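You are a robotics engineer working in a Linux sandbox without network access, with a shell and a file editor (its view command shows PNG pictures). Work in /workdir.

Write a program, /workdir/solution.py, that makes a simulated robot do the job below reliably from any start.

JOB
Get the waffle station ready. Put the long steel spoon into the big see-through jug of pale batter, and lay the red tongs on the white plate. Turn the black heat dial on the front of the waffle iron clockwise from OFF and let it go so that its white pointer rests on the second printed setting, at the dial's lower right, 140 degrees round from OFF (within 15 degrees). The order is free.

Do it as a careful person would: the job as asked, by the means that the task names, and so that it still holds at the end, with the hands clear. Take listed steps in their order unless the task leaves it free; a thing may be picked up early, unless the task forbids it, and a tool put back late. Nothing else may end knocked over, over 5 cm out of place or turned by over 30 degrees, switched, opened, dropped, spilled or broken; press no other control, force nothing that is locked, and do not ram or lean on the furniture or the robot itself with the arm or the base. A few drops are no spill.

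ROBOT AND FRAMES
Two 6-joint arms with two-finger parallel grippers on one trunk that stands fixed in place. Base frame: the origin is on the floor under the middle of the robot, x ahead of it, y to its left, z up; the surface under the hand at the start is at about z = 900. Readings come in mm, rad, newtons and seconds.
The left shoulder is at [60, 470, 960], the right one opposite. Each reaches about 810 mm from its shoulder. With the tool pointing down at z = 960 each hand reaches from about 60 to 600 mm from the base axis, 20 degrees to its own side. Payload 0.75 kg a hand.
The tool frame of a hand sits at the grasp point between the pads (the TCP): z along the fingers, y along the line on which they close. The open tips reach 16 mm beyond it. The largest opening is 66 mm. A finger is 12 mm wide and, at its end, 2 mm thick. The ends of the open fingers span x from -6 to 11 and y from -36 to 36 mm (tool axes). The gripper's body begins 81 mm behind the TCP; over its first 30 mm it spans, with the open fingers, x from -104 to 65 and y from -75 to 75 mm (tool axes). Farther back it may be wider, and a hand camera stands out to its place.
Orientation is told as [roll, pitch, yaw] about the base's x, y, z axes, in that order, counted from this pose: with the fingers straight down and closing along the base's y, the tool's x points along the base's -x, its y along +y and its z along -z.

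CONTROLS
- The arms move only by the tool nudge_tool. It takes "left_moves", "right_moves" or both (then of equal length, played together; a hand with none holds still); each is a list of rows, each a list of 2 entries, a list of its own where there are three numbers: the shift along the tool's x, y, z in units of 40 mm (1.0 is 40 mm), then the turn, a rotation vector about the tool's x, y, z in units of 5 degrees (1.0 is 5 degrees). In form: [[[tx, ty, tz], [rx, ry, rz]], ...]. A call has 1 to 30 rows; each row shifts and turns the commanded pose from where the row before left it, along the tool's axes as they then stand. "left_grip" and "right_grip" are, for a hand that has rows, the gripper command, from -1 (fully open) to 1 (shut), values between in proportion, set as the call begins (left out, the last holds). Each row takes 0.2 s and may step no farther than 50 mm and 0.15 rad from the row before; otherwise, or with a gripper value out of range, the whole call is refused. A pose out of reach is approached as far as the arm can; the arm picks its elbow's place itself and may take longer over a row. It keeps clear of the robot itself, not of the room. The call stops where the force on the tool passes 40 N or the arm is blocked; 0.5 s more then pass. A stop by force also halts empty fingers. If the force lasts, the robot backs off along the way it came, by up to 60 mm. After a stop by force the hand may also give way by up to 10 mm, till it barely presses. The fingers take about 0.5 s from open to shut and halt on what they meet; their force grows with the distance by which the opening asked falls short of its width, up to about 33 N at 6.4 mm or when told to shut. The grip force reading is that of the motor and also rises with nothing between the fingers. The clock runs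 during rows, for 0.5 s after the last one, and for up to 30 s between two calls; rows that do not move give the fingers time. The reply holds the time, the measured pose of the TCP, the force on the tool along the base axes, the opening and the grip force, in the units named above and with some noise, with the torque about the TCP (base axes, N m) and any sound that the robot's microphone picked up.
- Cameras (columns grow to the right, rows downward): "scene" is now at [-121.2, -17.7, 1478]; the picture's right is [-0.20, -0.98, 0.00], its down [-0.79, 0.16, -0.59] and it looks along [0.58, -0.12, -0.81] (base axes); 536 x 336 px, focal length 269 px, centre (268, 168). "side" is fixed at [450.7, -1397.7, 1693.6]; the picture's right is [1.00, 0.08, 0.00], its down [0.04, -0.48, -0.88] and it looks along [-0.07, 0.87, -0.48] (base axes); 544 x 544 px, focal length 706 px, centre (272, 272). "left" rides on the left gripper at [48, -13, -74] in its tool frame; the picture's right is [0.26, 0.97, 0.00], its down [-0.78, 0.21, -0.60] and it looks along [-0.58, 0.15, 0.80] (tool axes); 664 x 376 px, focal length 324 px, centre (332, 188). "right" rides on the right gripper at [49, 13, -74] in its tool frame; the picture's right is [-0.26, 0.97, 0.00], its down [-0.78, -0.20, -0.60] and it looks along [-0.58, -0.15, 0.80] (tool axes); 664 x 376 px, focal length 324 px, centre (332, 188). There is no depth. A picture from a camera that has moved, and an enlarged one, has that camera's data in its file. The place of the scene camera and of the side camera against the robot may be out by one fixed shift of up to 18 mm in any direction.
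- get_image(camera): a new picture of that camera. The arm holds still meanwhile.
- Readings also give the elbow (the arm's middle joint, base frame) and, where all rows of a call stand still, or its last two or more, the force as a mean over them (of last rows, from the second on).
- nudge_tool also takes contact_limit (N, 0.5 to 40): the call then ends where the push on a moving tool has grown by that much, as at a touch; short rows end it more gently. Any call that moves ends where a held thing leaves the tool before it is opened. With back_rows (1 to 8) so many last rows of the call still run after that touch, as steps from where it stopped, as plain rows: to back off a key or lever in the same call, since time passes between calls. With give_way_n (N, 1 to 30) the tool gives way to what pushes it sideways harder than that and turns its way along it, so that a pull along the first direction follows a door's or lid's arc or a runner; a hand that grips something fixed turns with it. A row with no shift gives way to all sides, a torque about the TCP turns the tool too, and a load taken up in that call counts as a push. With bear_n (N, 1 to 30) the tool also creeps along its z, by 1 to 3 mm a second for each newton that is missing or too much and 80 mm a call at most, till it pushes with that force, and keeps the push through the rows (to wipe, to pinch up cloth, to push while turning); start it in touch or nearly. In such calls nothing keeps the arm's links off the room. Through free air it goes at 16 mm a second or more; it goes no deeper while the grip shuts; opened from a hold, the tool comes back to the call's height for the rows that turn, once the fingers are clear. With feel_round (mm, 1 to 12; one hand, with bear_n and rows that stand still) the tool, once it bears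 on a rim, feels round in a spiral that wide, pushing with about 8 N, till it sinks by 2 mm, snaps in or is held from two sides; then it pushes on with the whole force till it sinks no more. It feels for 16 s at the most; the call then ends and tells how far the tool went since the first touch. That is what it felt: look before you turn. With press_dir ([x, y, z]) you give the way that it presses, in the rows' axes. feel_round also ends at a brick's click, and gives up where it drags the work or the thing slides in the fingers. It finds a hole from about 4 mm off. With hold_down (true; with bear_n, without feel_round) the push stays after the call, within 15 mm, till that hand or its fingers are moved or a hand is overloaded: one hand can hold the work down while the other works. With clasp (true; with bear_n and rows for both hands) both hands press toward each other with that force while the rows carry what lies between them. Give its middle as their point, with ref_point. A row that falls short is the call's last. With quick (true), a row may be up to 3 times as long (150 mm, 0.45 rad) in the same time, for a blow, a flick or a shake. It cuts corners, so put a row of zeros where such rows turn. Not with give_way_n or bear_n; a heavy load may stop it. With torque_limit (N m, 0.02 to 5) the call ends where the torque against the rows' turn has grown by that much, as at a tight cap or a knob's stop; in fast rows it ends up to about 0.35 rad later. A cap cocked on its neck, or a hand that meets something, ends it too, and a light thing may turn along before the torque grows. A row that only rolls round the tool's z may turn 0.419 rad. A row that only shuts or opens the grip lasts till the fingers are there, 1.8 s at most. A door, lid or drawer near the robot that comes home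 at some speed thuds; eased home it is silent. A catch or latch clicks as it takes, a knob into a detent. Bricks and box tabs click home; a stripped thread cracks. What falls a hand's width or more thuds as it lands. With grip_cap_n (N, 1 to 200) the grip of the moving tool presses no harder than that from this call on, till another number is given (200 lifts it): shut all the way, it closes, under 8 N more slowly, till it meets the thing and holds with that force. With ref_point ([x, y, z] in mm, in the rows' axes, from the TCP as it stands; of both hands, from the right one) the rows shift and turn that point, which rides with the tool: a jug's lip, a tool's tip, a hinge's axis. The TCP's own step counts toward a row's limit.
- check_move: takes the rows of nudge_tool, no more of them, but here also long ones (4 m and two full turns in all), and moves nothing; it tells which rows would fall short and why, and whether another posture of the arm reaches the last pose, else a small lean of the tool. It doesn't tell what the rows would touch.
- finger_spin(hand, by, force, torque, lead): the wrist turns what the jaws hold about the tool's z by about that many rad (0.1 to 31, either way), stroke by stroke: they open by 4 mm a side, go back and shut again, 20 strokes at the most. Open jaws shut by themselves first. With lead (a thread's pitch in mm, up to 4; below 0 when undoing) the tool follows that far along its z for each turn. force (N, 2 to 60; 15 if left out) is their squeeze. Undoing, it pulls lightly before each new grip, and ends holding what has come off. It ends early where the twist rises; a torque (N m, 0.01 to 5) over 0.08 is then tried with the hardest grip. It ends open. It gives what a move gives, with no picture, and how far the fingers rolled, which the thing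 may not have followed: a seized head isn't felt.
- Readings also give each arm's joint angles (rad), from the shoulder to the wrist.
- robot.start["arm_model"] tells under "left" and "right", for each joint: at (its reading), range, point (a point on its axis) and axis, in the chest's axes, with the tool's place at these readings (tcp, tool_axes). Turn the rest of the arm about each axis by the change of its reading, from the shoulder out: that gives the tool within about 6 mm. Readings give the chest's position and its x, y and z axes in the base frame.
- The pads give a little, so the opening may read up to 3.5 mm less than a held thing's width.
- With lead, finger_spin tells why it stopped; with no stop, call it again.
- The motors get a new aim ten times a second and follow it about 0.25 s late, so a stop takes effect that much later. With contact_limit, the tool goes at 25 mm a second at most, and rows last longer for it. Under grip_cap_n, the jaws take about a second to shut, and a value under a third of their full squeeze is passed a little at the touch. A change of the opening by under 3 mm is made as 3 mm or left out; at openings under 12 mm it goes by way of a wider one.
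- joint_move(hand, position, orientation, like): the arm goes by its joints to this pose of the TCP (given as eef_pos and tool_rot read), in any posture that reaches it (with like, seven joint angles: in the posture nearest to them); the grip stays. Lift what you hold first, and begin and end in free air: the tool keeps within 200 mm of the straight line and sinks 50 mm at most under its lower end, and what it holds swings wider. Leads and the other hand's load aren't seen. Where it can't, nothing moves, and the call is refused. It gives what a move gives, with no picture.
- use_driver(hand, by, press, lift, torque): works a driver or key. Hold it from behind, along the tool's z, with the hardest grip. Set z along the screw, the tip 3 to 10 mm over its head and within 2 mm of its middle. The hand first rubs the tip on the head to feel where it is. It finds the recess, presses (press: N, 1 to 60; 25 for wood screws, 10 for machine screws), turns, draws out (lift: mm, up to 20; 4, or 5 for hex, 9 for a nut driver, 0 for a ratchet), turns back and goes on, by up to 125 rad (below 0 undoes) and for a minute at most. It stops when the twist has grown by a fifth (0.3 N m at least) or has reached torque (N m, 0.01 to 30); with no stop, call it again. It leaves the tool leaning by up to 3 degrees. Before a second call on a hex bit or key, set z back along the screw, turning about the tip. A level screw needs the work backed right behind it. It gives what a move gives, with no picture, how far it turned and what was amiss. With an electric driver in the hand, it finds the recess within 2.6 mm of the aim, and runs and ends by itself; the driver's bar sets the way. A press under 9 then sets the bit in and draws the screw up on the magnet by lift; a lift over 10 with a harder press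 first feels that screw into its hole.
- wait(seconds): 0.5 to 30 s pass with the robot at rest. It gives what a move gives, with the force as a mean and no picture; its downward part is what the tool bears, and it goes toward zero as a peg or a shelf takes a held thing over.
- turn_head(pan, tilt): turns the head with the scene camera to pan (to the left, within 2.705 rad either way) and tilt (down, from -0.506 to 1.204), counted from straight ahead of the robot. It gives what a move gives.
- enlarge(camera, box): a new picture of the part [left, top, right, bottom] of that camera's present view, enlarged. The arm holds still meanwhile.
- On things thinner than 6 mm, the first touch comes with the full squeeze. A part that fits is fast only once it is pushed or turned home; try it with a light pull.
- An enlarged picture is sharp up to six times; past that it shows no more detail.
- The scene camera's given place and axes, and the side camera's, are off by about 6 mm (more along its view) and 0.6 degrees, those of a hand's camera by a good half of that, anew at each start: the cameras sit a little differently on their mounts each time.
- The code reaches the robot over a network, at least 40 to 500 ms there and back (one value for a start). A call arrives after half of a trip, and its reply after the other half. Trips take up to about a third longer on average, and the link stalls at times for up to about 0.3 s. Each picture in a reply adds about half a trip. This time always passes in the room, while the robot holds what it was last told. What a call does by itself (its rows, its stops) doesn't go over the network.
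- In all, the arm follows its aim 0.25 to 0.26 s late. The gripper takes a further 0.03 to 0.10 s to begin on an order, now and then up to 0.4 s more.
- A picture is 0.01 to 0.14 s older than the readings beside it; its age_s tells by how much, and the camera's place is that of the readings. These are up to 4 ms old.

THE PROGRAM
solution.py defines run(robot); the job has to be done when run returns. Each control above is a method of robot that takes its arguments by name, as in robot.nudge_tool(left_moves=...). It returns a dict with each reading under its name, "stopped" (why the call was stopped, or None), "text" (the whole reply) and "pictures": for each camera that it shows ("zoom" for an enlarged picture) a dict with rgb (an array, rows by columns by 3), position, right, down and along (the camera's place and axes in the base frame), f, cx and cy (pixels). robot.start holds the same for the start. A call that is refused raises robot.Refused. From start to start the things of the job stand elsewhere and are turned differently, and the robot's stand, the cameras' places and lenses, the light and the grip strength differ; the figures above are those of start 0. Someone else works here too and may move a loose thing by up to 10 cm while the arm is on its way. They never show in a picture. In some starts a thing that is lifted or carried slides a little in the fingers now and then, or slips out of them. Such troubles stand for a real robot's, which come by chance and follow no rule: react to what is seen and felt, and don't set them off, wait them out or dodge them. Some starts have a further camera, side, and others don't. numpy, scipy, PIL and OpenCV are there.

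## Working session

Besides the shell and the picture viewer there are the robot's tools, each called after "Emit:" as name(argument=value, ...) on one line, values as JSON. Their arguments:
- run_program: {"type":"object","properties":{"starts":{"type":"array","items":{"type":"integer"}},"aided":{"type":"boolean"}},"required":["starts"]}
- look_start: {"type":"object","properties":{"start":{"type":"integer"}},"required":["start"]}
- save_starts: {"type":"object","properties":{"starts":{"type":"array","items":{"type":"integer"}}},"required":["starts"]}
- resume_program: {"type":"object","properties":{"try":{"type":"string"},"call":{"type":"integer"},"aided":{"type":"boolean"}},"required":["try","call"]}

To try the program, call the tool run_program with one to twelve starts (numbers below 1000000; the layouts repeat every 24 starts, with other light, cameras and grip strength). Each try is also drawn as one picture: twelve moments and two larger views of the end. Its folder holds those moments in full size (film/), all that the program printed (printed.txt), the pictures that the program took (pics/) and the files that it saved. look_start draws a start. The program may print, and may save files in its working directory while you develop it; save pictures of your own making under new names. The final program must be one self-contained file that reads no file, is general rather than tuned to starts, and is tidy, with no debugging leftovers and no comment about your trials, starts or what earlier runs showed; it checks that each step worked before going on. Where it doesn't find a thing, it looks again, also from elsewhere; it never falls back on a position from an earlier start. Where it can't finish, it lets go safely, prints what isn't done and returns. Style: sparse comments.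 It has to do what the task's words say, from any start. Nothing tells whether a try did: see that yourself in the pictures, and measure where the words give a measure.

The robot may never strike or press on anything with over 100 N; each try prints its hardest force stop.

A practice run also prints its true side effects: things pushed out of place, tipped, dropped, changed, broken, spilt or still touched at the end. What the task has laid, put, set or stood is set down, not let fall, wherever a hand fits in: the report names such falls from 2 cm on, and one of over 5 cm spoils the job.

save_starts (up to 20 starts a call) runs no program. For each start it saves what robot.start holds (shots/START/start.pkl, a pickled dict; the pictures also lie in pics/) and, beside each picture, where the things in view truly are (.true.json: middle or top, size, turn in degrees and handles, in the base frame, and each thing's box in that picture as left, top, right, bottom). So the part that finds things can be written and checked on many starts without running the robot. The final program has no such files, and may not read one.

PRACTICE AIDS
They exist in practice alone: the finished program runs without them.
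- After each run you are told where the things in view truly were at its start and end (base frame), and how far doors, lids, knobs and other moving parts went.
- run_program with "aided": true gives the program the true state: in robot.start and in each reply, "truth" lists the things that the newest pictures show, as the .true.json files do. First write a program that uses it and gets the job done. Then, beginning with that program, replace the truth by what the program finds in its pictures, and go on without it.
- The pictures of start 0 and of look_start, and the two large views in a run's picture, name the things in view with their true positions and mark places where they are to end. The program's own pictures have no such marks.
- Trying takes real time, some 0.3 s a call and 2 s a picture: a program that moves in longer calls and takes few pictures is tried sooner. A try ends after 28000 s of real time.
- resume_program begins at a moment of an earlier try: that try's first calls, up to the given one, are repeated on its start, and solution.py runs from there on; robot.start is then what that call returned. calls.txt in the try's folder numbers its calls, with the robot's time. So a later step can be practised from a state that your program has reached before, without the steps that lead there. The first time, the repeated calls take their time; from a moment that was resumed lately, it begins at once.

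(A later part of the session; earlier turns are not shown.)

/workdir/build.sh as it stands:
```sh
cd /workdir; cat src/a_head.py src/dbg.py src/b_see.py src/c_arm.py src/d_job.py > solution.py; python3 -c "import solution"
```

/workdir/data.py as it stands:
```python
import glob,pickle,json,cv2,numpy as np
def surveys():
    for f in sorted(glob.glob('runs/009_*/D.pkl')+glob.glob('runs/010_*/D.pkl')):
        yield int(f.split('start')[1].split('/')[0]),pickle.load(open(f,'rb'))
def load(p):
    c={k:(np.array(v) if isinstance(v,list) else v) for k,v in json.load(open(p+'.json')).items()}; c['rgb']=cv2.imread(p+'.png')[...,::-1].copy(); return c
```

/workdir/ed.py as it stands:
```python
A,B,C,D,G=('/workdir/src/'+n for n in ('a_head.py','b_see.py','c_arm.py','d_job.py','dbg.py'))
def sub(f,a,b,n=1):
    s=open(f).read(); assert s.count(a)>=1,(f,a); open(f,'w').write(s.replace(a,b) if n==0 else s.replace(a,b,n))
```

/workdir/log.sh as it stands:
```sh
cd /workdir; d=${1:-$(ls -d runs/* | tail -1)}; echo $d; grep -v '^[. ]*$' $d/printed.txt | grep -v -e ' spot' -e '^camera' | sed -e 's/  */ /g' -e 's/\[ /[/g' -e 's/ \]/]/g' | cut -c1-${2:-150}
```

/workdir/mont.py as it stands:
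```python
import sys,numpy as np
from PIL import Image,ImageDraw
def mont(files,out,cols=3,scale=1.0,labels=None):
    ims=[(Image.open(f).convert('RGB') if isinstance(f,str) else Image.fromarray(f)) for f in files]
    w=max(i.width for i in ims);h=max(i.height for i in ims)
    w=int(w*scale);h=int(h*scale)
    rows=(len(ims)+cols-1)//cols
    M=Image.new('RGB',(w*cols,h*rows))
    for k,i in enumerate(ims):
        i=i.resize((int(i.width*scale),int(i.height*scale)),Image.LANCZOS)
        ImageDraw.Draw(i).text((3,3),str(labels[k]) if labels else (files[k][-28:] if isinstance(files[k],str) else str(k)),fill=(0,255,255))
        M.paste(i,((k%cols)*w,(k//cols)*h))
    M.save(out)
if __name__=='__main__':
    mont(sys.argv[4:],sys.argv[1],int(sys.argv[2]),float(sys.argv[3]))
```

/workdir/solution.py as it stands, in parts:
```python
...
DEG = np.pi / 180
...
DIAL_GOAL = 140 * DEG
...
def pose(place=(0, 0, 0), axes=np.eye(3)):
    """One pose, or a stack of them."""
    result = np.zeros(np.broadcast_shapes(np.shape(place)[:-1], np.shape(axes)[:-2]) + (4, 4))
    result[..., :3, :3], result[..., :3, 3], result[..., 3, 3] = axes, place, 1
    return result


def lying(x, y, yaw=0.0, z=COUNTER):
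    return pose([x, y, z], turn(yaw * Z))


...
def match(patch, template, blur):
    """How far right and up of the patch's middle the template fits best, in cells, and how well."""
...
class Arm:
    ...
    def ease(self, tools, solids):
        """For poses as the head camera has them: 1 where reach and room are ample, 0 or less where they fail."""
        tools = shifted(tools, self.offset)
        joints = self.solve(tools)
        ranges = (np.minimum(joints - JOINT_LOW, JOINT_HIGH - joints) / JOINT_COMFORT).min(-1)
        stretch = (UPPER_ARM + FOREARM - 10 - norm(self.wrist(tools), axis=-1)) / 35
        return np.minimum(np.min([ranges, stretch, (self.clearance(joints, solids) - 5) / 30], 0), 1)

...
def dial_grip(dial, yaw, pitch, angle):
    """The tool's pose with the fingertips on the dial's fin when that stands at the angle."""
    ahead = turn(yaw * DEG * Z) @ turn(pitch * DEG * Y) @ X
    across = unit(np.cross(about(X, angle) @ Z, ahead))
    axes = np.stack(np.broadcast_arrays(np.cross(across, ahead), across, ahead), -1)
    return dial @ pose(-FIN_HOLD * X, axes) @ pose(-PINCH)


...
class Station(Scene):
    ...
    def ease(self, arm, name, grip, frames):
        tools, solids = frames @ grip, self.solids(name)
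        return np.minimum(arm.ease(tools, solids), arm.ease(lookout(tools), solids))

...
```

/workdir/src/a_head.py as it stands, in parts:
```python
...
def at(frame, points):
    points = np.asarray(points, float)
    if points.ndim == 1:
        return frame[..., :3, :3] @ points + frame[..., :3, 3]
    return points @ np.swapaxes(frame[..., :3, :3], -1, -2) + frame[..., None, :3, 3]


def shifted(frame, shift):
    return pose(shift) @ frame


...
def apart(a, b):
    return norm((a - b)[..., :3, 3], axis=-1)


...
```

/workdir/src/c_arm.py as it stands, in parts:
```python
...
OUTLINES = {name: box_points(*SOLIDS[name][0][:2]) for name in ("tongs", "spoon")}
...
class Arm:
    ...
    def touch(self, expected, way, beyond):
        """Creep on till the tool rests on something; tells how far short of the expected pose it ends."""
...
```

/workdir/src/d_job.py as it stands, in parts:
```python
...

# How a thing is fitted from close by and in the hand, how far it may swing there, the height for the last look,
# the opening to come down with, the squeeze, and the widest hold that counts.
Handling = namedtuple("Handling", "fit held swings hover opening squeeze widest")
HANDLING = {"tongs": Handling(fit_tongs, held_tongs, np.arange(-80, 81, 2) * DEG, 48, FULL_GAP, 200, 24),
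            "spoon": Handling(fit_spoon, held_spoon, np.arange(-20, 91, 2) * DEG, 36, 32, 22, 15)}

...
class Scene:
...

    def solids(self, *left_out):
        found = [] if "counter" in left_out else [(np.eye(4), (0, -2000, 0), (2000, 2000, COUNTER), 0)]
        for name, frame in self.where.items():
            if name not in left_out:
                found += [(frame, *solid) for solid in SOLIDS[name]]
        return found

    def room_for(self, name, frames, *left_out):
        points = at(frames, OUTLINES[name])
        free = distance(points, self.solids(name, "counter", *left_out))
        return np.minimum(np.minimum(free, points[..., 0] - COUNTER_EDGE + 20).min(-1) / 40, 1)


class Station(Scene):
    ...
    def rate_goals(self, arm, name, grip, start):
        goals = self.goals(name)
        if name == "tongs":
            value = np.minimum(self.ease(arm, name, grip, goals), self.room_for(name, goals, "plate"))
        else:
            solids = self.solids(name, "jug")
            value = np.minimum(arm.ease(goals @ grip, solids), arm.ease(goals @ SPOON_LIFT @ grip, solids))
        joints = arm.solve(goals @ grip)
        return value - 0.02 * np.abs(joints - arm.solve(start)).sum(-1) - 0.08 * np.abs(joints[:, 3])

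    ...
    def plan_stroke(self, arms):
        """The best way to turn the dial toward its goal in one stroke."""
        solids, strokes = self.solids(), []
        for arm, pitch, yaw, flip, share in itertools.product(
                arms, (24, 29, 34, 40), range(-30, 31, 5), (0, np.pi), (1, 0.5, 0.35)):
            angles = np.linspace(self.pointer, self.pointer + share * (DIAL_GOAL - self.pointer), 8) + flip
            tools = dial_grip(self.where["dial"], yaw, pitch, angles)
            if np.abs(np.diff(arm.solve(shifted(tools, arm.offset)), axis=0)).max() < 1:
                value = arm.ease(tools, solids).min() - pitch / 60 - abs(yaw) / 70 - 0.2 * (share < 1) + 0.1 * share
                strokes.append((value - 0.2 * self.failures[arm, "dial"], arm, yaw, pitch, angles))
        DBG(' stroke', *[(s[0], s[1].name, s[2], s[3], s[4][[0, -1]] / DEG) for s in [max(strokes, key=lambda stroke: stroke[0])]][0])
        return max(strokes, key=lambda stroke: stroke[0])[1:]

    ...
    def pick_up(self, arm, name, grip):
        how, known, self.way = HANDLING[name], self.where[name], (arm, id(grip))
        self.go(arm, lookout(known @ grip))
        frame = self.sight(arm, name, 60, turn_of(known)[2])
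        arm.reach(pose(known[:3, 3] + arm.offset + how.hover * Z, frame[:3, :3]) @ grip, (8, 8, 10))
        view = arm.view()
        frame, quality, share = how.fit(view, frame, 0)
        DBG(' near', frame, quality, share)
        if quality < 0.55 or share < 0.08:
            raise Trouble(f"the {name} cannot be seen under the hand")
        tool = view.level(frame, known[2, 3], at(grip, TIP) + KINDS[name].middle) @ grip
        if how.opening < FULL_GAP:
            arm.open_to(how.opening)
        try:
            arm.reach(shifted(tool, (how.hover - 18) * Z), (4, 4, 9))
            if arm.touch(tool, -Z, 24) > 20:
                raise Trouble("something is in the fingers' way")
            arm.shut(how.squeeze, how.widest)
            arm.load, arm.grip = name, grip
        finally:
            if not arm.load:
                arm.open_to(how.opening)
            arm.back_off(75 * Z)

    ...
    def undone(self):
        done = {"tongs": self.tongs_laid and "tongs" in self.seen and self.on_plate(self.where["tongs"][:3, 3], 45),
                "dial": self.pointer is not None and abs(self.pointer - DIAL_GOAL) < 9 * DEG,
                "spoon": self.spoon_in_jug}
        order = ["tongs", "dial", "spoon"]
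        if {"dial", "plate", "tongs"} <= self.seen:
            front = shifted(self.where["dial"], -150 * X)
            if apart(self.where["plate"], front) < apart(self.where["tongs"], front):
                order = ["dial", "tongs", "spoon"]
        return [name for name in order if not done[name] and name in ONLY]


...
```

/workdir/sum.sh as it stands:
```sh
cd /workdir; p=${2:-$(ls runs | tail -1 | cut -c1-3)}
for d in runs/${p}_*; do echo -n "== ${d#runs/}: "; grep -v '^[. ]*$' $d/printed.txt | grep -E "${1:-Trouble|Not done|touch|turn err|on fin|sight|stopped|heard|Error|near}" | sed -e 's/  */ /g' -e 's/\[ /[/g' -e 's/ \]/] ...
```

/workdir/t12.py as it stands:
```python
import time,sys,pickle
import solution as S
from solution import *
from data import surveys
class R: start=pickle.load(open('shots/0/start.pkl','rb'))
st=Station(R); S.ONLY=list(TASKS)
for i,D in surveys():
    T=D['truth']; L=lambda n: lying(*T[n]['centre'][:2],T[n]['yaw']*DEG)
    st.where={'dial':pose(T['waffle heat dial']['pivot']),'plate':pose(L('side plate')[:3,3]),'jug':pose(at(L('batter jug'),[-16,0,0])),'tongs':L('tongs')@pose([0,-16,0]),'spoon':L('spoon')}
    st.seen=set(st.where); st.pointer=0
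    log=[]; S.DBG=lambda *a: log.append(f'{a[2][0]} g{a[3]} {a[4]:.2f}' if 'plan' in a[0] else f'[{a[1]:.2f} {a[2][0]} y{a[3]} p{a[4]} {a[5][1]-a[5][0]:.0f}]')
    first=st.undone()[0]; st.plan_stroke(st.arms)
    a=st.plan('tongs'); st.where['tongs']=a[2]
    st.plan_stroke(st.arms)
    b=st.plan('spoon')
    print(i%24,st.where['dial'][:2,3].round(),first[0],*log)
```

```bash
cd /workdir && cp -r src src_031 && bash sum.sh "Trouble|Not done|touch|plan|swing|stopped|heard|Error"; for d in runs/031_*; do echo -n "$d: "; grep -A2 "cap_n': 22" $d/printed.txt | grep -o "gap [0-9.]*" | tr '\n' ' '; echo; done; grep -B3 -A3 "force" runs/031_start47/printed.txt | cut -c1-220
```

```text
== 031_start29:  plan tongs right 0 0.97 1.00; T-5.5; swing 4.00 0.81 0.81; T-1.; plan spoon left 1 0.63 0.63; T3.2; swing -2.00 0.50 0.50; T-0.6;
== 031_start31:  plan tongs left 24 0.73 0.80; T18.7;Trouble: the fingers found no proper hold; plan tongs left 24 0.63 0.68; T1.8; swing 6.00 0.58 0.58; T7.9; plan spoon left 1 0.93 0.99; T-1.3; swing 4.00 0.43 0.43; T4.3;
== 031_start34:  plan tongs right 1 0.92 0.92; T-2.2; swing -6.00 0.42 0.42; T-0.1; plan spoon left 1 0.92 0.99; T4.6; swing -2.00 0.52 0.52; T-0.9;
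== 031_start37:  plan tongs right 0 0.93 1.00; T-4.5; swing -2.00 0.83 0.83; T-1.3; plan spoon left 1 0.94 0.99; T5.4; swing 0.00 0.54 0.54; T-3.;
== 031_start38:  plan tongs right 1 0.96 1.00; T-1.5; swing 0.00 0.80 0.80; T3.7; plan spoon left 1 -1.80 -1.80; plan spoon left 4 0.83 0.83; T2.4; T1.2; plan spoon left 1 0.91 0.99; T-0.8; #118 t202.1 l 30 {} [301.1 146.8 1203.2] F [1. -2. 2.] gap 0.00 21.60 stopped in row 10 (left hand): the held thing left the tool; the comma heard: thud;Trouble: the spoon slipped out of the fingers; plan spoon left 1 0.80 0.87; T-1.2; swing 12.00 0.41 0.37; T-0.9;
== 031_start40:  plan tongs right 1 0.94 1.00;Trouble: the tongs cannot be seen under the hand; plan tongs right 13 0.84 0.90; T-1.4; swing 8.00 0.38 0.38; T5.1; plan spoon left 1 0.08 0.65; plan spoon left 3 0.08 1.00; T3.; swing 0.00 0.50 0.50; T-7.3;
== 031_start41:  plan tongs right 7 0.83 0.90; T-3.; swing 0.00 0.78 0.78; T-0.3; #61 t96.6 r 20 {} [504.8 -62. 952.] F [3. 5. 1.] gap 0.00 25.70 stopped in row 10 (right hand): the held thing left the tool; the comm ; #86 t142.8 r 19 {} [506.5 -58.7 961.6] F [-1. -2. -0.] gap 0.00 26.10 stopped in row 13 (right hand): the held thing left the tool; the comm ; plan spoon left 1 0.91 0.99; T-0.1; swing -4.00 0.43 0.43; T-0.1;
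== 031_start42:  plan tongs right 1 0.96 1.00; T-3.3; swing -2.00 0.84 0.84; T-1.1; plan spoon left 1 0.92 0.99; T2.8; swing 0.00 0.42 0.42; T-3.8;
== 031_start43:  plan tongs right 6 0.24 0.24; plan tongs right 5 0.62 0.62; T0.7; T6.5; plan tongs right 1 0.96 1.00; T-3.4; swing 0.00 0.82 0.82; T-1.6; plan spoon left 1 0.90 0.90; T2.7; swing -2.00 0.54 0.54; T-4.3;
== 031_start44:  plan tongs right 12 0.82 0.90;Trouble: the tongs cannot be seen under the hand; plan tongs right 0 0.93 0.98; T-2.8; swing 0.00 0.53 0.53; T-1.1; plan spoon left 1 0.92 0.99; T-0.5; swing -4.00 0.45 0.45; T2.;
== 031_start45:  plan tongs right 0 0.97 1.00; T-0.4; swing 40.00 0.45 0.32;Trouble: the tongs have swung in the fingers; T-0.7; plan tongs right 6 0.86 0.90;Trouble: the tongs cannot be seen under the hand; plan tongs right 12 0.84 0.90; T-3.9; swing 2.00 0.75 0.75; T-0.8; plan spoon left 1 0.92 0.99; T3.6; swing -8.00 0.46 0.44; T6.9;
== 031_start47:  plan tongs right 7 0.84 0.84; T0.2; swing -4.00 0.75 0.75; T2.7; #60 t91.5 l 20 {} [518.6 -13.9 968.1] F [-2. 3. 1.] gap 12.40 11.70 stopped in row 11 (left hand): the force on the tool passed its limit stops so far: 1, the hardest at; plan spoon left 1 0.47 0.47;Trouble: the spoon cannot be seen under the hand; plan spoon left 1 0.82 0.83; T4.2; swing -4.00 0.57 0.57; T-4.3;
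runs/031_start29: gap 8.40 gap 8.40 
runs/031_start31: gap 8.90 gap 8.90 
runs/031_start34: gap 8.70 gap 8.70 
runs/031_start37: gap 8.40 gap 8.30 
runs/031_start38: gap 7.50 gap 7.30 gap 9.00 gap 9.00 gap 8.80 gap 8.80 
runs/031_start40: gap 8.60 gap 8.60 
runs/031_start41: gap 8.60 gap 8.40 
runs/031_start42: gap 8.60 gap 8.60 
runs/031_start43: gap 8.70 gap 8.70 
runs/031_start44: gap 8.60 gap 8.60 
runs/031_start45: gap 8.70 gap 8.60 
runs/031_start47: gap 8.40 gap 8.40 
     #58 t86.4 l 4 {} [518.5 -12.1 968.7] F [-13.  21.   0.] gap 20.00 0.00  
   on fin 0 [ 2.5  0.7 -0. ] [546.3 -12.  961.8]
     #59 t88.8 l 6 {'cap_n': 10.0, '_grip': 1.0} [519.4 -13.1 968.6] F [-6.  5.  2.] gap 8.80 15.60  
     #60 t91.5 l 20 {} [518.6 -13.9 968.1] F [-2.  3.  1.] gap 12.40 11.70 stopped in row 11 (left hand): the force on the tool passed its limit   stops so far: 1, the hardest at 40 N
     #61 t94.8 l 11 {} [514.9 -15.3 966.2] F [  8. -20.   4.] gap 10.80 9.10   stops so far: 1, the hardest at 40 N
   turn err [-2.2 -0.4 -0.3] [ 0.5  0.3 -1.6]
     #62 t96.8 l 4 {} [511.  -13.8 969.4] F [ 13. -17.  -4.] gap 9.60 7.70   stops so far: 1, the hardest at 40 N
```

```bash
cd /workdir && bash log.sh runs/031_start31 | grep -A22 -m1 "plan tongs"; bash log.sh runs/031_start41 | grep -A62 -m1 " stroke" | grep -v knob
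```

```text
 plan tongs left 24 0.73 0.80 [386.9 -77.6 914.][0. 0. -60.]
 travel left 38.30 [[299.0, 169.0, 988.0]]
 #39 t65.6 l 18 {} [295.1 171.8 988.4] F [0. -1. 6.] gap 66.00 0.10 
 sight tongs 0.95 [377.6 169.3 895.1][0. 0. -6.8] [-4.7 17. -4.9]
 #41 t68.4 l 8 {} [368.8 165.1 967.7] F [-9. 11. -2.] gap 66.00 0.10 
 reach err [-2.4 -4.2 0.3] [0.2 -0.3 0.5]
 near [388.1 183.3 895.1][0. 0. -9.3] 0.61 0.65
 #43 t69.9 l 3 {} [383.7 181.9 949.2] F [2. -4. 5.] gap 66.00 0.00 
 reach err [0.8 -0. -0.2] [-0.2 -0. -0.1]
 #44 t71.3 l 4 {'ear_n': 5.0} [384. 182.3 938.7] F [1. -3. 8.] gap 66.00 0.00 
 #45 t72.7 l 4 {'ear_n': 5.0} [384.6 182.2 938.1] F [1. -5. 12.] gap 66.00 0.30 
 touch [1.7 0.3 18.7]
 #46 t75.0 l 6 {'cap_n': 200.0, '_grip': 1.0} [383.7 183.1 934.] F [-3. 4. 1.] gap 0.00 19.40 
 #47 t76.4 l 2 {'_grip': -1.0} [383.6 182.1 934.] F [1. -3. 6.] gap 65.80 0.00 
 #48 t79.2 l 11 {} [384.9 181.4 1011.] F [0. 0. -9.] gap 65.80 0.10 
Trouble: the fingers found no proper hold
 travel left 61.64 [[298.0, 409.0, 1170.0], [240.0, 560.0, 1170.0]]
 #49 t83.2 l 16 {} [239. 558.7 1171.8] F [10. 4. 9.] gap 65.80 0.10 
pointer 141.00 [-1. 0.6] 1.03
 shaft 0.12
 plan tongs left 24 0.63 0.68 [387.1 -77.6 914.][0. 0. -60.]
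 travel left 38.30 [[351.0, 262.0, 988.0]]
 #55 t90.9 l 12 {} [356.9 265.8 993.3] F [0. -0. 7.] gap 65.80 0.10 
 stroke 0.10 right -15 34 [180. 320.]
 travel right 44.24 [[363.0, -223.0, 1182.0], [438.0, -40.0, 1013.0]]
 #47 t76.6 r 30 {} [393.6 -143.8 1137.1] F [-5. -13. -4.] gap 65.60 0.00 
 #48 t78.2 r 5 {} [436.8 -36.2 1012.1] F [-7. -18. -1.] gap 65.60 0.00 
 sight dial 0.73 [536.6 -76.5 941.4][0.5 4.1 -0.4] [5.9 -16.4 -22.6]
 stroke 0.13 right -20 34 [180. 320.]
 travel right 41.58 [[464.0, -55.0, 985.0]]
 #50 t80.9 r 4 {} [463.1 -56. 983.7] F [-11. -21. -2.] gap 65.60 0.10 
 #51 t82.5 r 5 {} [478.3 -61.3 974.5] F [-9. -13. 1.] gap 65.60 0.10 
 on fin 40 [-3.5 4.4 3.2] [537. -72.4 947.6]
 #53 t84.2 r 2 {'_grip': 0.03} [479.1 -60.6 973.8] F [-6. -8. 2.] gap 31.60 0.00 
 #54 t85.7 r 4 {} [491.6 -63.9 967.7] F [-14. -19. -1.] gap 31.60 0.10 
 on fin 22 [-1.1 2.1 -1.2] [538.1 -73.1 947.6]
 #56 t87.3 r 3 {} [501.7 -64.4 962.5] F [-14. -20. -1.] gap 31.60 0.00 
 on fin 12 [-0.2 -1.3 0.4] [538. -73.3 949.]
 #58 t89.0 r 2 {'_grip': 0.39} [502.4 -64. 962.4] F [-14. -21. 0.] gap 19.70 0.10 
 #59 t90.6 r 5 {} [508.8 -70.5 953.3] F [1. 4. 6.] gap 19.70 0.00 
 on fin 0 [-2.1 1.8 1.] [538. -73.3 949.]
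 #60 t93.3 r 6 {'cap_n': 10.0, '_grip': 1.0} [508.7 -69.9 952.4] F [-10. -16. -0.] gap 11.10 14.00 
 #61 t96.6 r 20 {} [504.8 -62. 952.] F [3. 5. 1.] gap 0.00 25.70 stopped in row 10 (right hand): the held thing left the tool; the comm 
 turn err [-8.7 5.9 -7.4] [-0.2 -0.2 -68.4]
 #62 t98.1 r 4 {} [502.6 -61. 964.6] F [6. 8. -6.] gap 0.00 26.30 
 #63 t99.4 r 2 {'_grip': 0.33} [500.3 -59.5 966.1] F [12. 22. -2.] gap 21.90 0.00 
 #64 t101.8 r 8 {} [459.2 -44.6 1008.3] F [2. -0. -8.] gap 21.90 0.00 
 travel right 51.71 [[433.0, -95.0, 1189.0], [240.0, -560.0, 1170.0]]
 #65 t108.1 r 27 {} [239.6 -563.7 1169.1] F [10. -4. 8.] gap 21.90 0.10 
 #66 t109.5 r 2 {'_grip': -1.0} [238.2 -563.4 1168.6] F [9. -4. 8.] gap 65.90 0.00 
pointer 0.38 [0.4 0.1] 1.12
 shaft 0.20
 stroke 0.09 right -15 34 [180.4 320.]
 travel right 44.11 [[363.0, -223.0, 1182.0], [438.0, -40.0, 1013.0]]
 #72 t120.2 r 30 {} [394.1 -141.5 1140.2] F [-5. -14. -5.] gap 65.90 0.00 
 #73 t121.9 r 5 {} [435.9 -37.2 1013.] F [-8. -19. -0.] gap 65.90 0.10 
 sight dial 0.73 [536.5 -76.8 941.5][0.5 3.9 -0.5] [5.9 -16.7 -22.5]
 stroke 0.14 right -20 34 [180.4 320.]
 travel right 41.57 [[464.0, -55.0, 985.0]]
 #75 t124.5 r 4 {} [463.7 -52.1 986.4] F [-11. -23. -3.] gap 65.90 0.10 
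 #76 t126.3 r 5 {} [478. -61. 969.] F [0. 1. 5.] gap 65.90 0.00 
 on fin 40 [-7.5 4. 4.9] [537.7 -73. 946.6]
 #78 t129.7 r 2 {'_grip': 0.03} [478.3 -61.8 967.1] F [-5. -8. 3.] gap 33.20 0.10 
 #79 t131.2 r 4 {} [494. -61. 969.] F [-14. -20. -1.] gap 33.20 0.00 
 on fin 22 [0.9 -1.4 -0.9] [538.1 -72.8 947.8]
 #81 t133.0 r 4 {} [500.1 -65.6 959.7] F [-3. -3. 4.] gap 33.20 0.10 
 on fin 12 [-3. 0.5 0.2] [538.8 -73.6 948.3]
 #83 t135.2 r 2 {'_grip': 0.39} [501.5 -65.4 957.9] F [2. 4. 4.] gap 21.30 0.10 
 #84 t136.7 r 4 {} [507.8 -70.4 954.6] F [-11. -16. 0.] gap 21.30 0.00 
 on fin 0 [-1.6 2.2 -1.6] [538.8 -73.6 948.3]
 #85 t139.4 r 6 {'cap_n': 10.0, '_grip': 1.0} [508.5 -69.3 954.7] F [-6. -7. 3.] gap 10.80 15.80 
 #86 t142.8 r 19 {} [506.5 -58.7 961.6] F [-1. -2. -0.] gap 0.00 26.10 stopped in row 13 (right hand): the held thing left the tool; the comm 
 turn err [-7.7 9.4 2.9] [0.2 -1.1 -47.1]
 #87 t144.3 r 4 {} [504.7 -58.4 974.3] F [6. 7. -7.] gap 0.00 26.20 
 #88 t145.6 r 2 {'_grip': 0.33} [504.1 -58.2 977.1] F [14. 20. -2.] gap 21.90 0.00 
 #89 t147.8 r 8 {} [459.9 -41.2 1016.2] F [2. 0. -7.] gap 21.90 0.00 
 travel right 42.77 [[359.0, -236.0, 1130.0], [240.0, -560.0, 1170.0]]
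 #90 t153.8 r 25 {} [239.6 -562.2 1171.1] F [3. 1. -7.] gap 21.90 0.00 
 #91 t155.0 r 2 {'_grip': -1.0} [238.4 -562.1 1172.2] F [3. -3. -5.] gap 65.90 0.10 
pointer 41.25 [0.3 0.7] 1.09
```

```bash
cd /workdir && bash log.sh runs/031_start41 | grep -A26 "pointer 41" | grep -v knob;  bash log.sh runs/031_start43 | grep -E "stroke|on fin 0|turn err|pointer|cap_n': 10"; ls runs/031_start41/pics/*right.png runs/031_start31/pics/*left.png
```

```text
pointer 41.25 [0.3 0.7] 1.09
 shaft 0.20
 stroke 0.07 right -15 34 [221.2 320.]
 travel right 56.41 [[349.0, -252.0, 1172.0], [438.0, -38.0, 1014.0]]
 #97 t165.9 r 30 {} [438.9 -40. 1012.8] F [-9. -22. -2.] gap 65.90 0.00 
 sight dial 0.36 [536.6 -71.8 943.2][1.1 3.3 1.1] [6.1 -11.8 -20.8]
 stroke 0.19 right -20 34 [221.2 320.]
 travel right 37.03 [[464.0, -51.0, 986.0]]
 #99 t168.6 r 4 {} [465.2 -50.6 985.3] F [12. 26. -1.] gap 65.90 0.00 
 #100 t171.0 r 9 {} [478.1 -55.8 968.1] F [-12. -19. -1.] gap 65.90 0.00 
 on fin 40 [-8.1 6.5 5.] [537.3 -72.4 948.]
 #102 t174.5 r 2 {'_grip': 0.03} [479.2 -53.9 967.2] F [-9. -17. -1.] gap 33.20 0.10 
 #103 t176.0 r 4 {} [492.5 -61.8 968.5] F [1. 1. 2.] gap 33.20 0.00 
 on fin 22 [-0.9 1.6 -0.7] [538. -72.6 949.2]
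 #105 t177.6 r 3 {} [502.1 -63. 969.8] F [-8. -9. 1.] gap 33.20 0.20 
 on fin 12 [2.9 -4.2 -3.6] [538. -72.4 949.8]
 #107 t179.2 r 3 {} [502.6 -64.4 965.1] F [2. 2. 5.] gap 33.20 0.00 
 on fin 12 [1. -1.4 -0.1] [538. -72.7 949.7]
 #109 t181.5 r 2 {'_grip': 0.39} [502.4 -65. 962.] F [2. 5. 6.] gap 21.30 0.10 
 #110 t183.1 r 5 {} [508.8 -66.6 961.2] F [-17. -19. 0.] gap 21.10 0.00 
 on fin 0 [1.8 -1.8 -4.5] [538. -72.7 949.7]
 #111 t185.6 r 6 {'cap_n': 10.0, '_grip': 1.0} [510.1 -67.1 960.1] F [-18. -23. 1.] gap 12.40 8.30 
 #112 t189.6 r 14 {} [512.4 -65.2 965.6] F [-2. 9. 8.] gap 10.30 14.00 
pointer 0.00 [0.8 0.] 1.15
pointer 0.00 [0.8 0.1] 1.13
pointer 0.75 [0.8 -0.1] 1.13
 stroke 0.43 right 0 24 [0.8 49.5]
 stroke 0.43 right 0 24 [0.8 49.5]
 on fin 0 [1.5 -0.7 -0.4] [532. -62.3 961.3]
 #93 t156.8 r 6 {'cap_n': 10.0, '_grip': 1.0} [504.8 -63.3 968.5] F [-6. -7. 3.] gap 7.90 25.70 
 turn err [1.4 0.5 -0.9] [-0.3 -0.5 0.1]
pointer 54.75 [0.2 0.8] 1.13
 stroke 0.62 right 0 29 [234.8 320.]
 stroke 0.62 right 0 29 [234.8 320.]
 on fin 0 [1.7 1.7 -2.1] [533.3 -59.1 961.1]
 #117 t201.1 r 6 {'cap_n': 10.0, '_grip': 1.0} [503.6 -59.6 967.5] F [-8. -9. 3.] gap 11.80 13.20 
 turn err [-0.8 0.1 2.7] [0.4 -0.3 -0.8]
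pointer 137.62 [-0.6 0.1] 1.04
pointer 137.62 [-0.7 0.1] 1.04
runs/031_start31/pics/000_left.png
runs/031_start31/pics/018_left.png
runs/031_start31/pics/021_left.png
runs/031_start31/pics/025_left.png
runs/031_start31/pics/027_left.png
runs/031_start31/pics/049_left.png
runs/031_start31/pics/051_left.png
runs/031_start31/pics/069_left.png
runs/031_start31/pics/071_left.png
runs/031_start31/pics/084_left.png
runs/031_start31/pics/109_left.png
runs/031_start31/pics/112_left.png
runs/031_start31/pics/115_left.png
runs/031_start41/pics/000_right.png
runs/031_start41/pics/018_right.png
runs/031_start41/pics/020_right.png
runs/031_start41/pics/033_right.png
runs/031_start41/pics/059_right.png
runs/031_start41/pics/063_right.png
runs/031_start41/pics/066_right.png
runs/031_start41/pics/068_right.png
runs/031_start41/pics/090_right.png
runs/031_start41/pics/093_right.png
runs/031_start41/pics/097_right.png
runs/031_start41/pics/099_right.png
runs/031_start41/pics/119_right.png
runs/031_start41/pics/122_right.png
runs/031_start41/pics/126_right.png
runs/031_start41/pics/128_right.png
runs/031_start41/pics/130_right.png
```

```bash
cd /workdir && python3 t12.py 2>&1 | tail -24; python3 mont.py /tmp/a.png 2 1 runs/031_start31/pics/049_left.png runs/031_start31/pics/051_left.png runs/031_start31/pics/069_left.png runs/031_start31/pics/071_left.png
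```

```text
0 [539. -19.] t [-0.05 l y-15 p34 70] r g0 0.96 [0.50 l y-5 p29 140] l g1 0.89
1 [539.  31.] t [0.31 l y0 p29 49] r g1 0.97 [0.54 l y0 p29 140] l g1 0.94
2 [589.  81.] t [-0.08 l y0 p34 140] r g19 -0.18 l g12 0.88 [0.54 l y0 p29 140] l g1 0.82
3 [539.  31.] t [-0.04 l y-20 p34 70] r g67 0.50 [0.54 l y0 p29 140] l g1 0.60
4 [539. -19.] t [0.34 r y-5 p24 49] r g1 0.96 [0.50 l y-5 p29 140] l g1 0.88
5 [539.  31.] t [0.43 l y0 p24 49] r g0 0.97 [0.54 l y0 p29 140] l g1 0.58
6 [539. -19.] t [0.10 l y-30 p29 140] r g0 0.96 [0.50 l y-5 p29 140] l g1 -0.90 l g3 0.85
7 [539.  31.] d [0.19 l y-10 p34 140] l g24 0.73 [-0.09 l y-20 p34 70] l g1 0.93
8 [589. -19.] t [0.18 l y-15 p24 49] r g1 0.97 [0.43 r y0 p24 49] l g1 0.94
9 [539.  81.] t [-0.08 l y0 p34 140] r g84 -0.27 l g1 0.88 [0.43 l y0 p24 49] l g1 0.93
10 [539.  31.] t [0.02 l y-30 p29 140] r g7 0.83 [0.54 l y0 p29 140] l g1 0.91
11 [539.  81.] t [0.43 l y0 p24 49] r g84 0.26 l g12 0.77 [-0.00 l y0 p34 140] l g1 0.36 l g3 0.90
12 [539. -19.] t [-0.04 l y-5 p34 140] r g0 0.93 [0.50 l y-5 p29 140] l g1 -0.80 l g2 0.94
13 [539.  31.] t [0.03 l y-25 p34 140] r g0 0.93 [0.54 l y0 p29 140] l g1 0.94
14 [539. -19.] t [0.43 r y0 p24 49] r g1 0.96 [0.50 l y-5 p29 140] l g1 -1.80 l g4 0.83
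15 [539.  31.] t [0.00 l y0 p34 140] r g12 0.81 [0.54 l y0 p29 140] l g1 -0.62 l g4 0.83
16 [539. -19.] t [-0.04 l y-20 p34 70] r g1 0.95 [0.50 l y-5 p29 140] l g1 0.05 l g3 0.05
17 [539. -69.] t [0.33 r y0 p29 49] r g7 0.83 [0.43 r y0 p24 49] l g1 0.91
18 [539.  31.] t [0.11 l y0 p29 49] r g1 0.96 [0.54 l y0 p29 140] l g1 0.92
19 [539. -69.] t [-0.16 r y-5 p34 49] r g6 0.52 [0.43 r y0 p24 49] l g1 0.66
20 [539.  31.] t [0.53 l y0 p29 140] r g12 0.82 [0.54 l y0 p29 140] l g1 0.92
21 [589. -19.] t [0.33 l y-20 p29 140] r g0 0.97 [0.43 r y0 p24 49] l g1 0.92
22 [539.  31.] t [0.54 l y0 p29 140] r g1 0.96 [0.54 l y0 p29 140] l g1 0.71
23 [539. -19.] t [0.15 r y15 p24 49] r g7 0.84 [0.50 l y-5 p29 140] l g1 0.30 l g2 0.94
```

View /tmp/a.png

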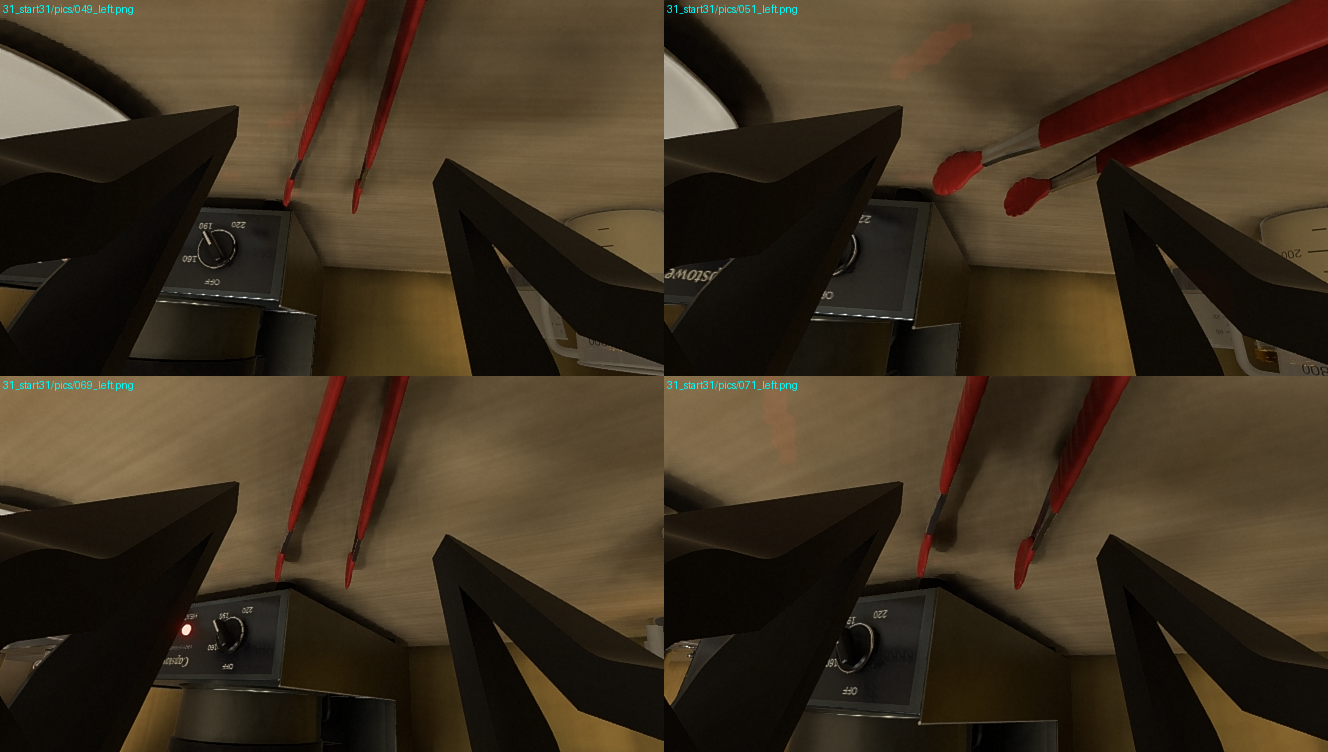

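```bash
cd /workdir && python3 - <<'E'
import glob,re
out={'tongs':[],'spoon':[]}
for p in sorted(glob.glob('runs/02[3-9]*/printed.txt')+glob.glob('runs/03*/printed.txt')):
    L=[l for l in open(p) if l.strip()]
    name=None
    for i,l in enumerate(L):
        m=re.match(r' sight (tongs|spoon)',l)
        if m: name=m.group(1)
        if l.startswith(' near') and name:
            q,s=l.split()[-2:]
            t=[x for x in L[i:i+22] if 'touch' in x or 'Trouble' in x]
            out[name].append((float(q),float(s),t[0].split()[-1].strip(']') if t else ''))
for k,v in out.items(): print(k,*[f'{a}/{b}/{c}' for a,b,c in sorted(v)])
E
cat > t31.py <<'E'
import pickle,solution as S
from solution import *
class R: start=pickle.load(open('shots/0/start.pkl','rb'))
st=Station(R); S.QUIET=True
st.where={'dial':pose([531,-60,964]),'plate':pose([348,-236,900]),'jug':pose([580,262,900]),'tongs':lying(340,-232,76*DEG,914),'spoon':lying(339,196,0)}
st.pointer=0
solids=st.solids()
for arm in st.arms:
  for pitch in (20,24,29,34):
    for flip,share in ((0,.35),(0,.5),(0,1),(np.pi,.35),(np.pi,1)):
      angles=np.linspace(0,share*DIAL_GOAL,8)+flip
      print(arm.name[0],pitch,round(flip),share,*[f'{arm.ease(dial_grip(st.where["dial"],yaw,pitch,angles),solids).min():5.1f}' for yaw in range(-30,31,10)])
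E
python3 t31.py; grep "spot" runs/031_start41/printed.txt | sed -n 6,10p
```

```text
tongs 0.0/0.44/hand 0.04/0.56/hand 0.19/0.75/hand 0.26/0.65/hand 0.29/0.35/hand 0.32/0.46/hand 0.44/0.52/hand 0.48/0.52/hand 0.61/0.65/18.7 0.88/0.69/-4.5 0.89/0.77/-2.9 0.9/0.65/-0.4 0.9/0.65/-2.8 0.9/0.65/1.6 0.91/0.69/-5.3 0.91/0.73/-3.4 0.93/0.6/-5.5 0.93/0.6/1.8 0.94/0.65/-3.9 0.94/0.65/0.4 0.94/0.69/-4.3 0.94/0.73/-3.9 0.95/0.79/0.3 0.96/0.56/2.2 0.97/0.62/-2.2 0.97/0.62/0.7 0.97/0.65/ 0.97/0.65/-4.5 0.97/0.65/2.1 0.97/0.69/-0.3 1.0/0.48/ 1.0/0.48/-1.1 1.0/0.48/-3.2 1.0/0.52/-2.8 1.0/0.52/-3.2 1.0/0.52/-4.2 1.0/0.52/-4.2 1.0/0.52/-4.2 1.0/0.52/-4.6 1.0/0.52/-6.2 1.0/0.52/0.4 1.0/0.56/ 1.0/0.56/-2.2 1.0/0.56/-3.4 1.0/0.62/0.2 1.0/0.65/ 1.0/0.65/-3.3 1.0/0.67/-1.3 1.0/0.67/-1.4 1.0/0.67/-1.5 1.0/0.67/-4.2 1.0/0.67/-4.2
spoon 0.08/0.67/hand 0.38/0.7/hand 0.44/0.69/hand 0.7/0.66/0.9 0.79/0.65/3.5 0.8/0.71/-0.8 0.8/0.72/-0.8 0.82/0.63/0.5 0.82/0.66/2.8 0.82/0.67/5.4 0.82/0.68/ 0.83/0.62/2.2 0.83/0.66/3.6 0.84/0.63/-3.5 0.85/0.66/0.3 0.85/0.68/-0.8 0.85/0.73/3.7 0.87/0.64/2.4 0.87/0.72/3.7 0.88/0.63/-0.5 0.88/0.65/-0.1 0.88/0.66/-6.7 0.89/0.64/-0.3 0.9/0.6/-6.1 0.9/0.66/4.2 0.91/0.63/ 0.91/0.63/2.7 0.91/0.64/3.6 0.92/0.59/-1.5 0.92/0.7/-1.3 0.92/0.7/6.5 0.92/0.71/3.3 0.93/0.66/ 0.96/0.67/3.1 0.98/0.64/3.2 1.0/0.63/-1.2 1.0/0.68/4.6
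camera left [ 0.4  0.8 -2.3] 0.97
camera right [1.7 3.7 4. ] 0.87
l 20 0 0.35   0.8   0.5   0.0  -0.2  -0.9  -1.9  -2.9
l 20 0 0.5   0.7   0.4   0.0  -0.3  -0.9  -1.9  -2.9
l 20 0 1   0.2  -0.3  -0.4  -0.5  -0.9  -1.9  -2.9
l 20 3 0.35  -0.4  -0.3  -0.3  -0.3  -0.8  -1.8  -2.8
l 20 3 1  -0.3  -0.9  -0.8  -0.6  -0.8  -1.8  -2.8
l 24 0 0.35   1.0   0.6   0.2  -0.2  -1.0  -1.9  -2.9
l 24 0 0.5   0.9   0.6   0.1  -0.1  -1.0  -2.0  -2.9
l 24 0 1   0.3   0.0  -0.2  -0.3  -1.0  -2.0  -2.9
l 24 3 0.35  -0.0  -0.0  -0.0  -0.2  -0.9  -1.9  -2.8
l 24 3 1  -1.2  -0.8  -0.2  -1.2  -0.9  -1.9  -2.8
l 29 0 0.35   0.9   0.8   0.4  -0.5  -1.1  -2.0  -3.0
l 29 0 0.5   0.9   0.8   0.4  -0.5  -1.1  -2.0  -3.0
l 29 0 1   0.6   0.4  -0.3  -0.5  -1.1  -2.0  -3.0
l 29 3 0.35   0.4   0.4   0.3  -0.2  -1.0  -1.9  -2.9
l 29 3 1  -0.9  -0.8  -1.2  -0.4  -1.0  -1.9  -2.9
l 34 0 0.35   0.8   0.8   0.2  -0.5  -1.3  -2.1  -3.0
l 34 0 0.5   0.8   0.8   0.2  -0.5  -1.3  -2.2  -3.0
l 34 0 1   0.8   0.3  -0.0  -0.5  -1.3  -2.2  -3.0
l 34 3 0.35   0.3   0.8   0.3  -0.5  -1.2  -2.0  -2.9
l 34 3 1  -0.7  -0.6  -0.4  -1.2  -1.2  -2.0  -2.9
r 20 0 0.35   0.2   0.5   0.0  -0.2  -0.5  -0.8  -0.9
r 20 0 0.5   0.2   0.2  -0.6  -1.1  -1.1  -0.9  -1.2
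r 20 0 1  -0.4  -0.9  -0.8  -0.5  -1.1  -0.6  -1.2
r 20 3 0.35  -0.4  -0.3  -0.3  -0.3  -0.5  -0.4  -0.5
r 20 3 1  -0.3  -0.3  -0.3  -0.3  -0.4  -0.6  -0.5
r 24 0 0.35   0.2   0.6   0.2  -0.2  -0.2  -0.2  -1.2
r 24 0 0.5   0.2   0.6  -0.1  -0.8  -1.0  -1.2  -1.2
r 24 0 1  -0.9  -0.4  -1.2  -0.7  -0.4  -1.2  -0.5
r 24 3 0.35  -0.0  -0.0  -0.0  -0.2  -0.3  -0.5  -0.5
r 24 3 1   0.0   0.0   0.0  -0.1  -0.2  -0.5  -0.5
r 29 0 0.35   0.1   0.8   0.4   0.1  -0.2   0.0  -0.2
r 29 0 0.5   0.1   0.8   0.4   0.0  -0.4  -0.8  -1.2
r 29 0 1  -0.9  -0.7  -0.5  -1.0  -1.0  -0.5  -0.1
r 29 3 0.35   0.1   0.4   0.3   0.0  -0.3  -0.3  -0.4
r 29 3 1   0.0   0.4   0.5   0.1  -0.3  -0.3  -0.3
r 34 0 0.35   0.0   0.9   0.7   0.4   0.2   0.0  -0.5
r 34 0 0.5   0.0   0.9   0.6   0.4   0.2   0.0  -0.5
r 34 0 1  -0.2  -1.1  -0.9  -0.5  -0.3  -0.3  -1.0
r 34 3 0.35  -0.0   0.8   0.6   0.2  -0.6  -0.6  -0.6
r 34 3 1  -0.1   0.8   0.7   0.2  -0.6  -0.6  -0.6
 spot dial [530.6 -59.9 964. ] 0.91 [536.5 -60.6 959.2][ 0.1 -0.   0.1]
 spot plate [ 340.8 -233.   900. ] 0.89 [ 339.5 -231.8  902.3][0. 0. 0.]
 spot jug [571. 273. 900.] 0.83 [566.9 271.2 903.1][0. 0. 0.]
 spot tongs [ 341.1 -232.6  914. ] 0.96 [ 358.  -235.   892.9][ 0.   0.  74.9]
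 spot spoon [332.9 203.4 900. ] 0.98 [326.3 200.5 908.6][ 0.   0.  -4.3]
```

```bash
cd /workdir && cat > e2.py <<'E'
from ed import *
sub(D,'''            value = np.minimum(self.ease(arm, name, grip, goals), self.room_for(name, goals, "plate"))
''','''            value = np.minimum(self.ease(arm, name, grip, goals), self.room_for(name, goals, "plate"))
            if not self.dial_set():
                value -= self.before_dial(at(goals, OUTLINES[name])).max(-1) / 2
''')
sub(D,'''    def solids(self, *left_out):''','''    def dial_set(self):
        return self.pointer is not None and abs(self.pointer - DIAL_GOAL) < 9 * DEG

    def before_dial(self, points):
        """How much points are in the way of a hand at the dial, from 0 to 1."""
        if "dial" not in self.where:
            return np.zeros(points.shape[:-1])
        return np.maximum(1 - norm((points - at(self.where["dial"], -150 * X))[..., :2], axis=-1) / 200, 0)

    def solids(self, *left_out):''')
sub(D,'''                "dial": self.pointer is not None and abs(self.pointer - DIAL_GOAL) < 9 * DEG,
                "spoon": self.spoon_in_jug}''','''                "dial": self.dial_set(), "spoon": self.spoon_in_jug}''')
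sub(D,'''        if {"dial", "plate", "tongs"} <= self.seen:
            front = shifted(self.where["dial"], -150 * X)
            if apart(self.where["plate"], front) < apart(self.where["tongs"], front):
''','''        if {"plate", "tongs"} <= self.seen:
            if self.before_dial(self.where["plate"][:3, 3]) > self.before_dial(self.where["tongs"][:3, 3]):
''')
sub(D,'''                value = arm.ease(tools, solids).min() - pitch / 60 - abs(yaw) / 70 - 0.2 * (share < 1) + 0.1 * share
                strokes.append((value - 0.2 * self.failures[arm, "dial"], arm, yaw, pitch, angles))''','''                slant = (pitch ** 2 + yaw ** 2) / 2400 + abs(yaw) / 100
                cost = slant + 0.2 * (share < 1) - 0.1 * share + 0.2 * self.failures[arm, "dial"]
                strokes.append((arm.ease(tools, solids).min() - cost, arm, yaw, pitch, angles))''')
sub(D,"if quality < 0.55 or share < 0.08:","if quality < how.least or share < 0.08:")
sub(D,'''# How a thing is fitted from close by and in the hand, how far it may swing there, the height for the last look,
# the opening to come down with, the squeeze, and the widest hold that counts.
Handling = namedtuple("Handling", "fit held swings hover opening squeeze widest")''','''# How a thing is fitted from close by, the least quality there, how it is fitted in the hand, how far it may swing,
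# the height for the last look, the opening to come down with, the squeeze, and the widest hold that counts.
Handling = namedtuple("Handling", "fit least held swings hover opening squeeze widest")''')
sub(D,"Handling(fit_tongs, held","Handling(fit_tongs, 0.74, held")
sub(D,"Handling(fit_spoon, held","Handling(fit_spoon, 0.55, held")
sub(D,"if arm.touch(tool, -Z, 24) > 20:","if arm.touch(tool, -Z, 24) > 14:")
E
python3 e2.py && bash build.sh && python3 t12.py | tail -24
```

```text
0 [539. -19.] t [0.03 l y-10 p34 70] r g0 0.96 [0.65 l y-5 p29 140] l g1 0.89
1 [539.  31.] t [0.45 l y-10 p24 49] r g1 0.97 [0.67 l y0 p29 140] l g1 0.94
2 [589.  81.] t [0.00 l y0 p34 140] r g19 -0.18 l g12 0.88 [0.67 l y0 p29 140] l g1 0.82
3 [539.  31.] t [0.03 l y-10 p34 70] r g67 0.50 [0.67 l y0 p29 140] l g1 0.60
4 [539. -19.] t [0.51 r y-5 p24 49] r g1 0.96 [0.65 l y-5 p29 140] l g1 0.88
5 [539.  31.] t [0.59 l y0 p24 49] r g0 0.97 [0.67 l y0 p29 140] l g1 0.58
6 [539. -19.] t [0.13 l y-20 p29 70] r g0 0.96 [0.65 l y-5 p29 140] l g1 -0.90 l g3 0.85
7 [539.  31.] d [0.28 l y-10 p34 140] l g24 0.31 l g0 0.30 [0.11 l y-10 p29 49] l g1 0.93
8 [589. -19.] t [0.31 l y-15 p24 49] r g1 0.97 [0.59 r y0 p24 49] l g1 0.94
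9 [539.  81.] t [0.00 l y0 p34 140] r g84 -0.27 l g1 0.88 [0.59 l y0 p24 49] l g1 0.93
10 [539.  31.] t [0.03 l y-10 p34 70] r g7 0.83 [0.67 l y0 p29 140] l g1 0.91
11 [539.  81.] t [0.59 l y0 p24 49] r g84 0.26 l g0 0.72 [0.08 l y0 p34 140] l g1 0.36 l g3 0.90
12 [539. -19.] t [0.06 l y-5 p34 140] r g0 0.93 [0.65 l y-5 p29 140] l g1 -0.80 l g2 0.94
13 [539.  31.] t [0.00 l y0 p34 140] r g0 0.93 [0.67 l y0 p29 140] l g1 0.94
14 [539. -19.] t [0.59 r y0 p24 49] r g1 0.96 [0.65 l y-5 p29 140] l g1 -1.80 l g4 0.83
15 [539.  31.] t [0.09 l y0 p34 140] r g12 0.78 [0.67 l y0 p29 140] l g1 -0.62 l g4 0.83
16 [539. -19.] t [0.03 r y-10 p29 140] r g1 0.95 [0.65 l y-5 p29 140] l g1 0.05 l g3 0.05
17 [539. -69.] t [0.48 r y5 p24 49] r g7 0.63 [0.59 r y0 p24 49] l g1 0.91
18 [539.  31.] t [0.24 l y0 p29 49] r g1 0.96 [0.67 l y0 p29 140] l g1 0.92
19 [539. -69.] t [-0.07 r y-5 p34 49] r g6 0.52 [0.59 r y0 p24 49] l g1 0.66
20 [539.  31.] t [0.66 l y0 p29 140] r g12 0.82 [0.67 l y0 p29 140] l g1 0.92
21 [589. -19.] t [0.38 l y-20 p29 140] r g0 0.97 [0.59 r y0 p24 49] l g1 0.92
22 [539.  31.] t [0.67 l y0 p29 140] r g1 0.96 [0.67 l y0 p29 140] l g1 0.71
23 [539. -19.] t [0.28 r y15 p24 49] r g7 0.78 [0.65 l y-5 p29 140] l g1 0.30 l g2 0.94
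```

```bash
cd /workdir && cat > e3.py <<'E'
from ed import *
sub(D,'''                value -= self.before_dial(at(goals, OUTLINES[name])).max(-1) / 2
''','''                hindrance = self.before_dial(at(goals, OUTLINES[name])).max(-1)
                value -= (hindrance - hindrance.min()) / 2
''')
E
python3 e3.py && bash build.sh && python3 t12.py | tail -24 | sed -n '8p;16p;18p;24p'; for s in 29 34; do bash log.sh runs/031_start$s | grep -E "sight plate|stays plate|plan tongs"; grep "spot tongs\|spot plate" runs/031_start$s/printed.txt | sed -n 3,4p; done; python3 mont.py /tmp/a.png 2 1 $(for s in 29 34; do ls runs/031_start$s/pics/*right.png | sed -n 4p; done) $(for s in 34 40; do n=$(ls runs/031_start$s/pics/*right.png | tail -1); n=$(basename $n | cut -c1-3); printf "runs/031_start$s/pics/%03d_zoom.png " $((10#$n+1)); done)
```

```text
7 [539.  31.] d [0.28 l y-10 p34 140] l g24 0.62 [0.11 l y-10 p29 49] l g1 0.93
15 [539.  31.] t [0.09 l y0 p34 140] r g12 0.78 [0.67 l y0 p29 140] l g1 -0.62 l g4 0.83
17 [539. -69.] t [0.48 r y5 p24 49] r g7 0.76 [0.59 r y0 p24 49] l g1 0.91
23 [539. -19.] t [0.28 r y15 p24 49] r g7 0.78 [0.65 l y-5 p29 140] l g1 0.30 l g2 0.94
 plan tongs right 0 0.97 1.00 [438.9 -449.7 914.][-0. -0. -120.]
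 stays plate [438.9 -449.7 900.] 0.99 [430.3 -442.7 908.9][0. 0. 0.]
 sight plate 0.61 [457.2 -476.7 884.5][0. 0. 0.] [18.4 -27. -15.5]
 stays plate [438.9 -449.7 900.] 0.71 [430.9 -443.3 908.3][0. 0. 0.]
 spot plate [ 438.9 -449.8  900. ] 0.83 [ 430.5 -442.8  908.9][0. 0. 0.]
 spot tongs [ 438.9 -449.7  914. ] 0.96 [ 467.5 -475.8  907.8][  -0.    -0.  -112.9]
 plan tongs right 1 0.92 0.92 [339.3 -327.5 914.][0. 0. 135.]
 stays plate [339.3 -327.5 900.] 0.95 [328.3 -319.9 913.8][0. 0. 0.]
 sight plate 0.95 [332.6 -332.5 900.9][0. 0. 0.] [-6.5 -4.7 0.9]
 stays plate [339.2 -327.8 900.] 0.92 [328.4 -319.6 913.8][0. 0. 0.]
 spot plate [ 339.3 -327.5  900. ] 0.95 [ 328.3 -319.8  913.8][0. 0. 0.]
 spot tongs [ 339.3 -327.5  914. ] 0.96 [ 340.4 -343.5  919. ][  0.    0.  136.3]
```

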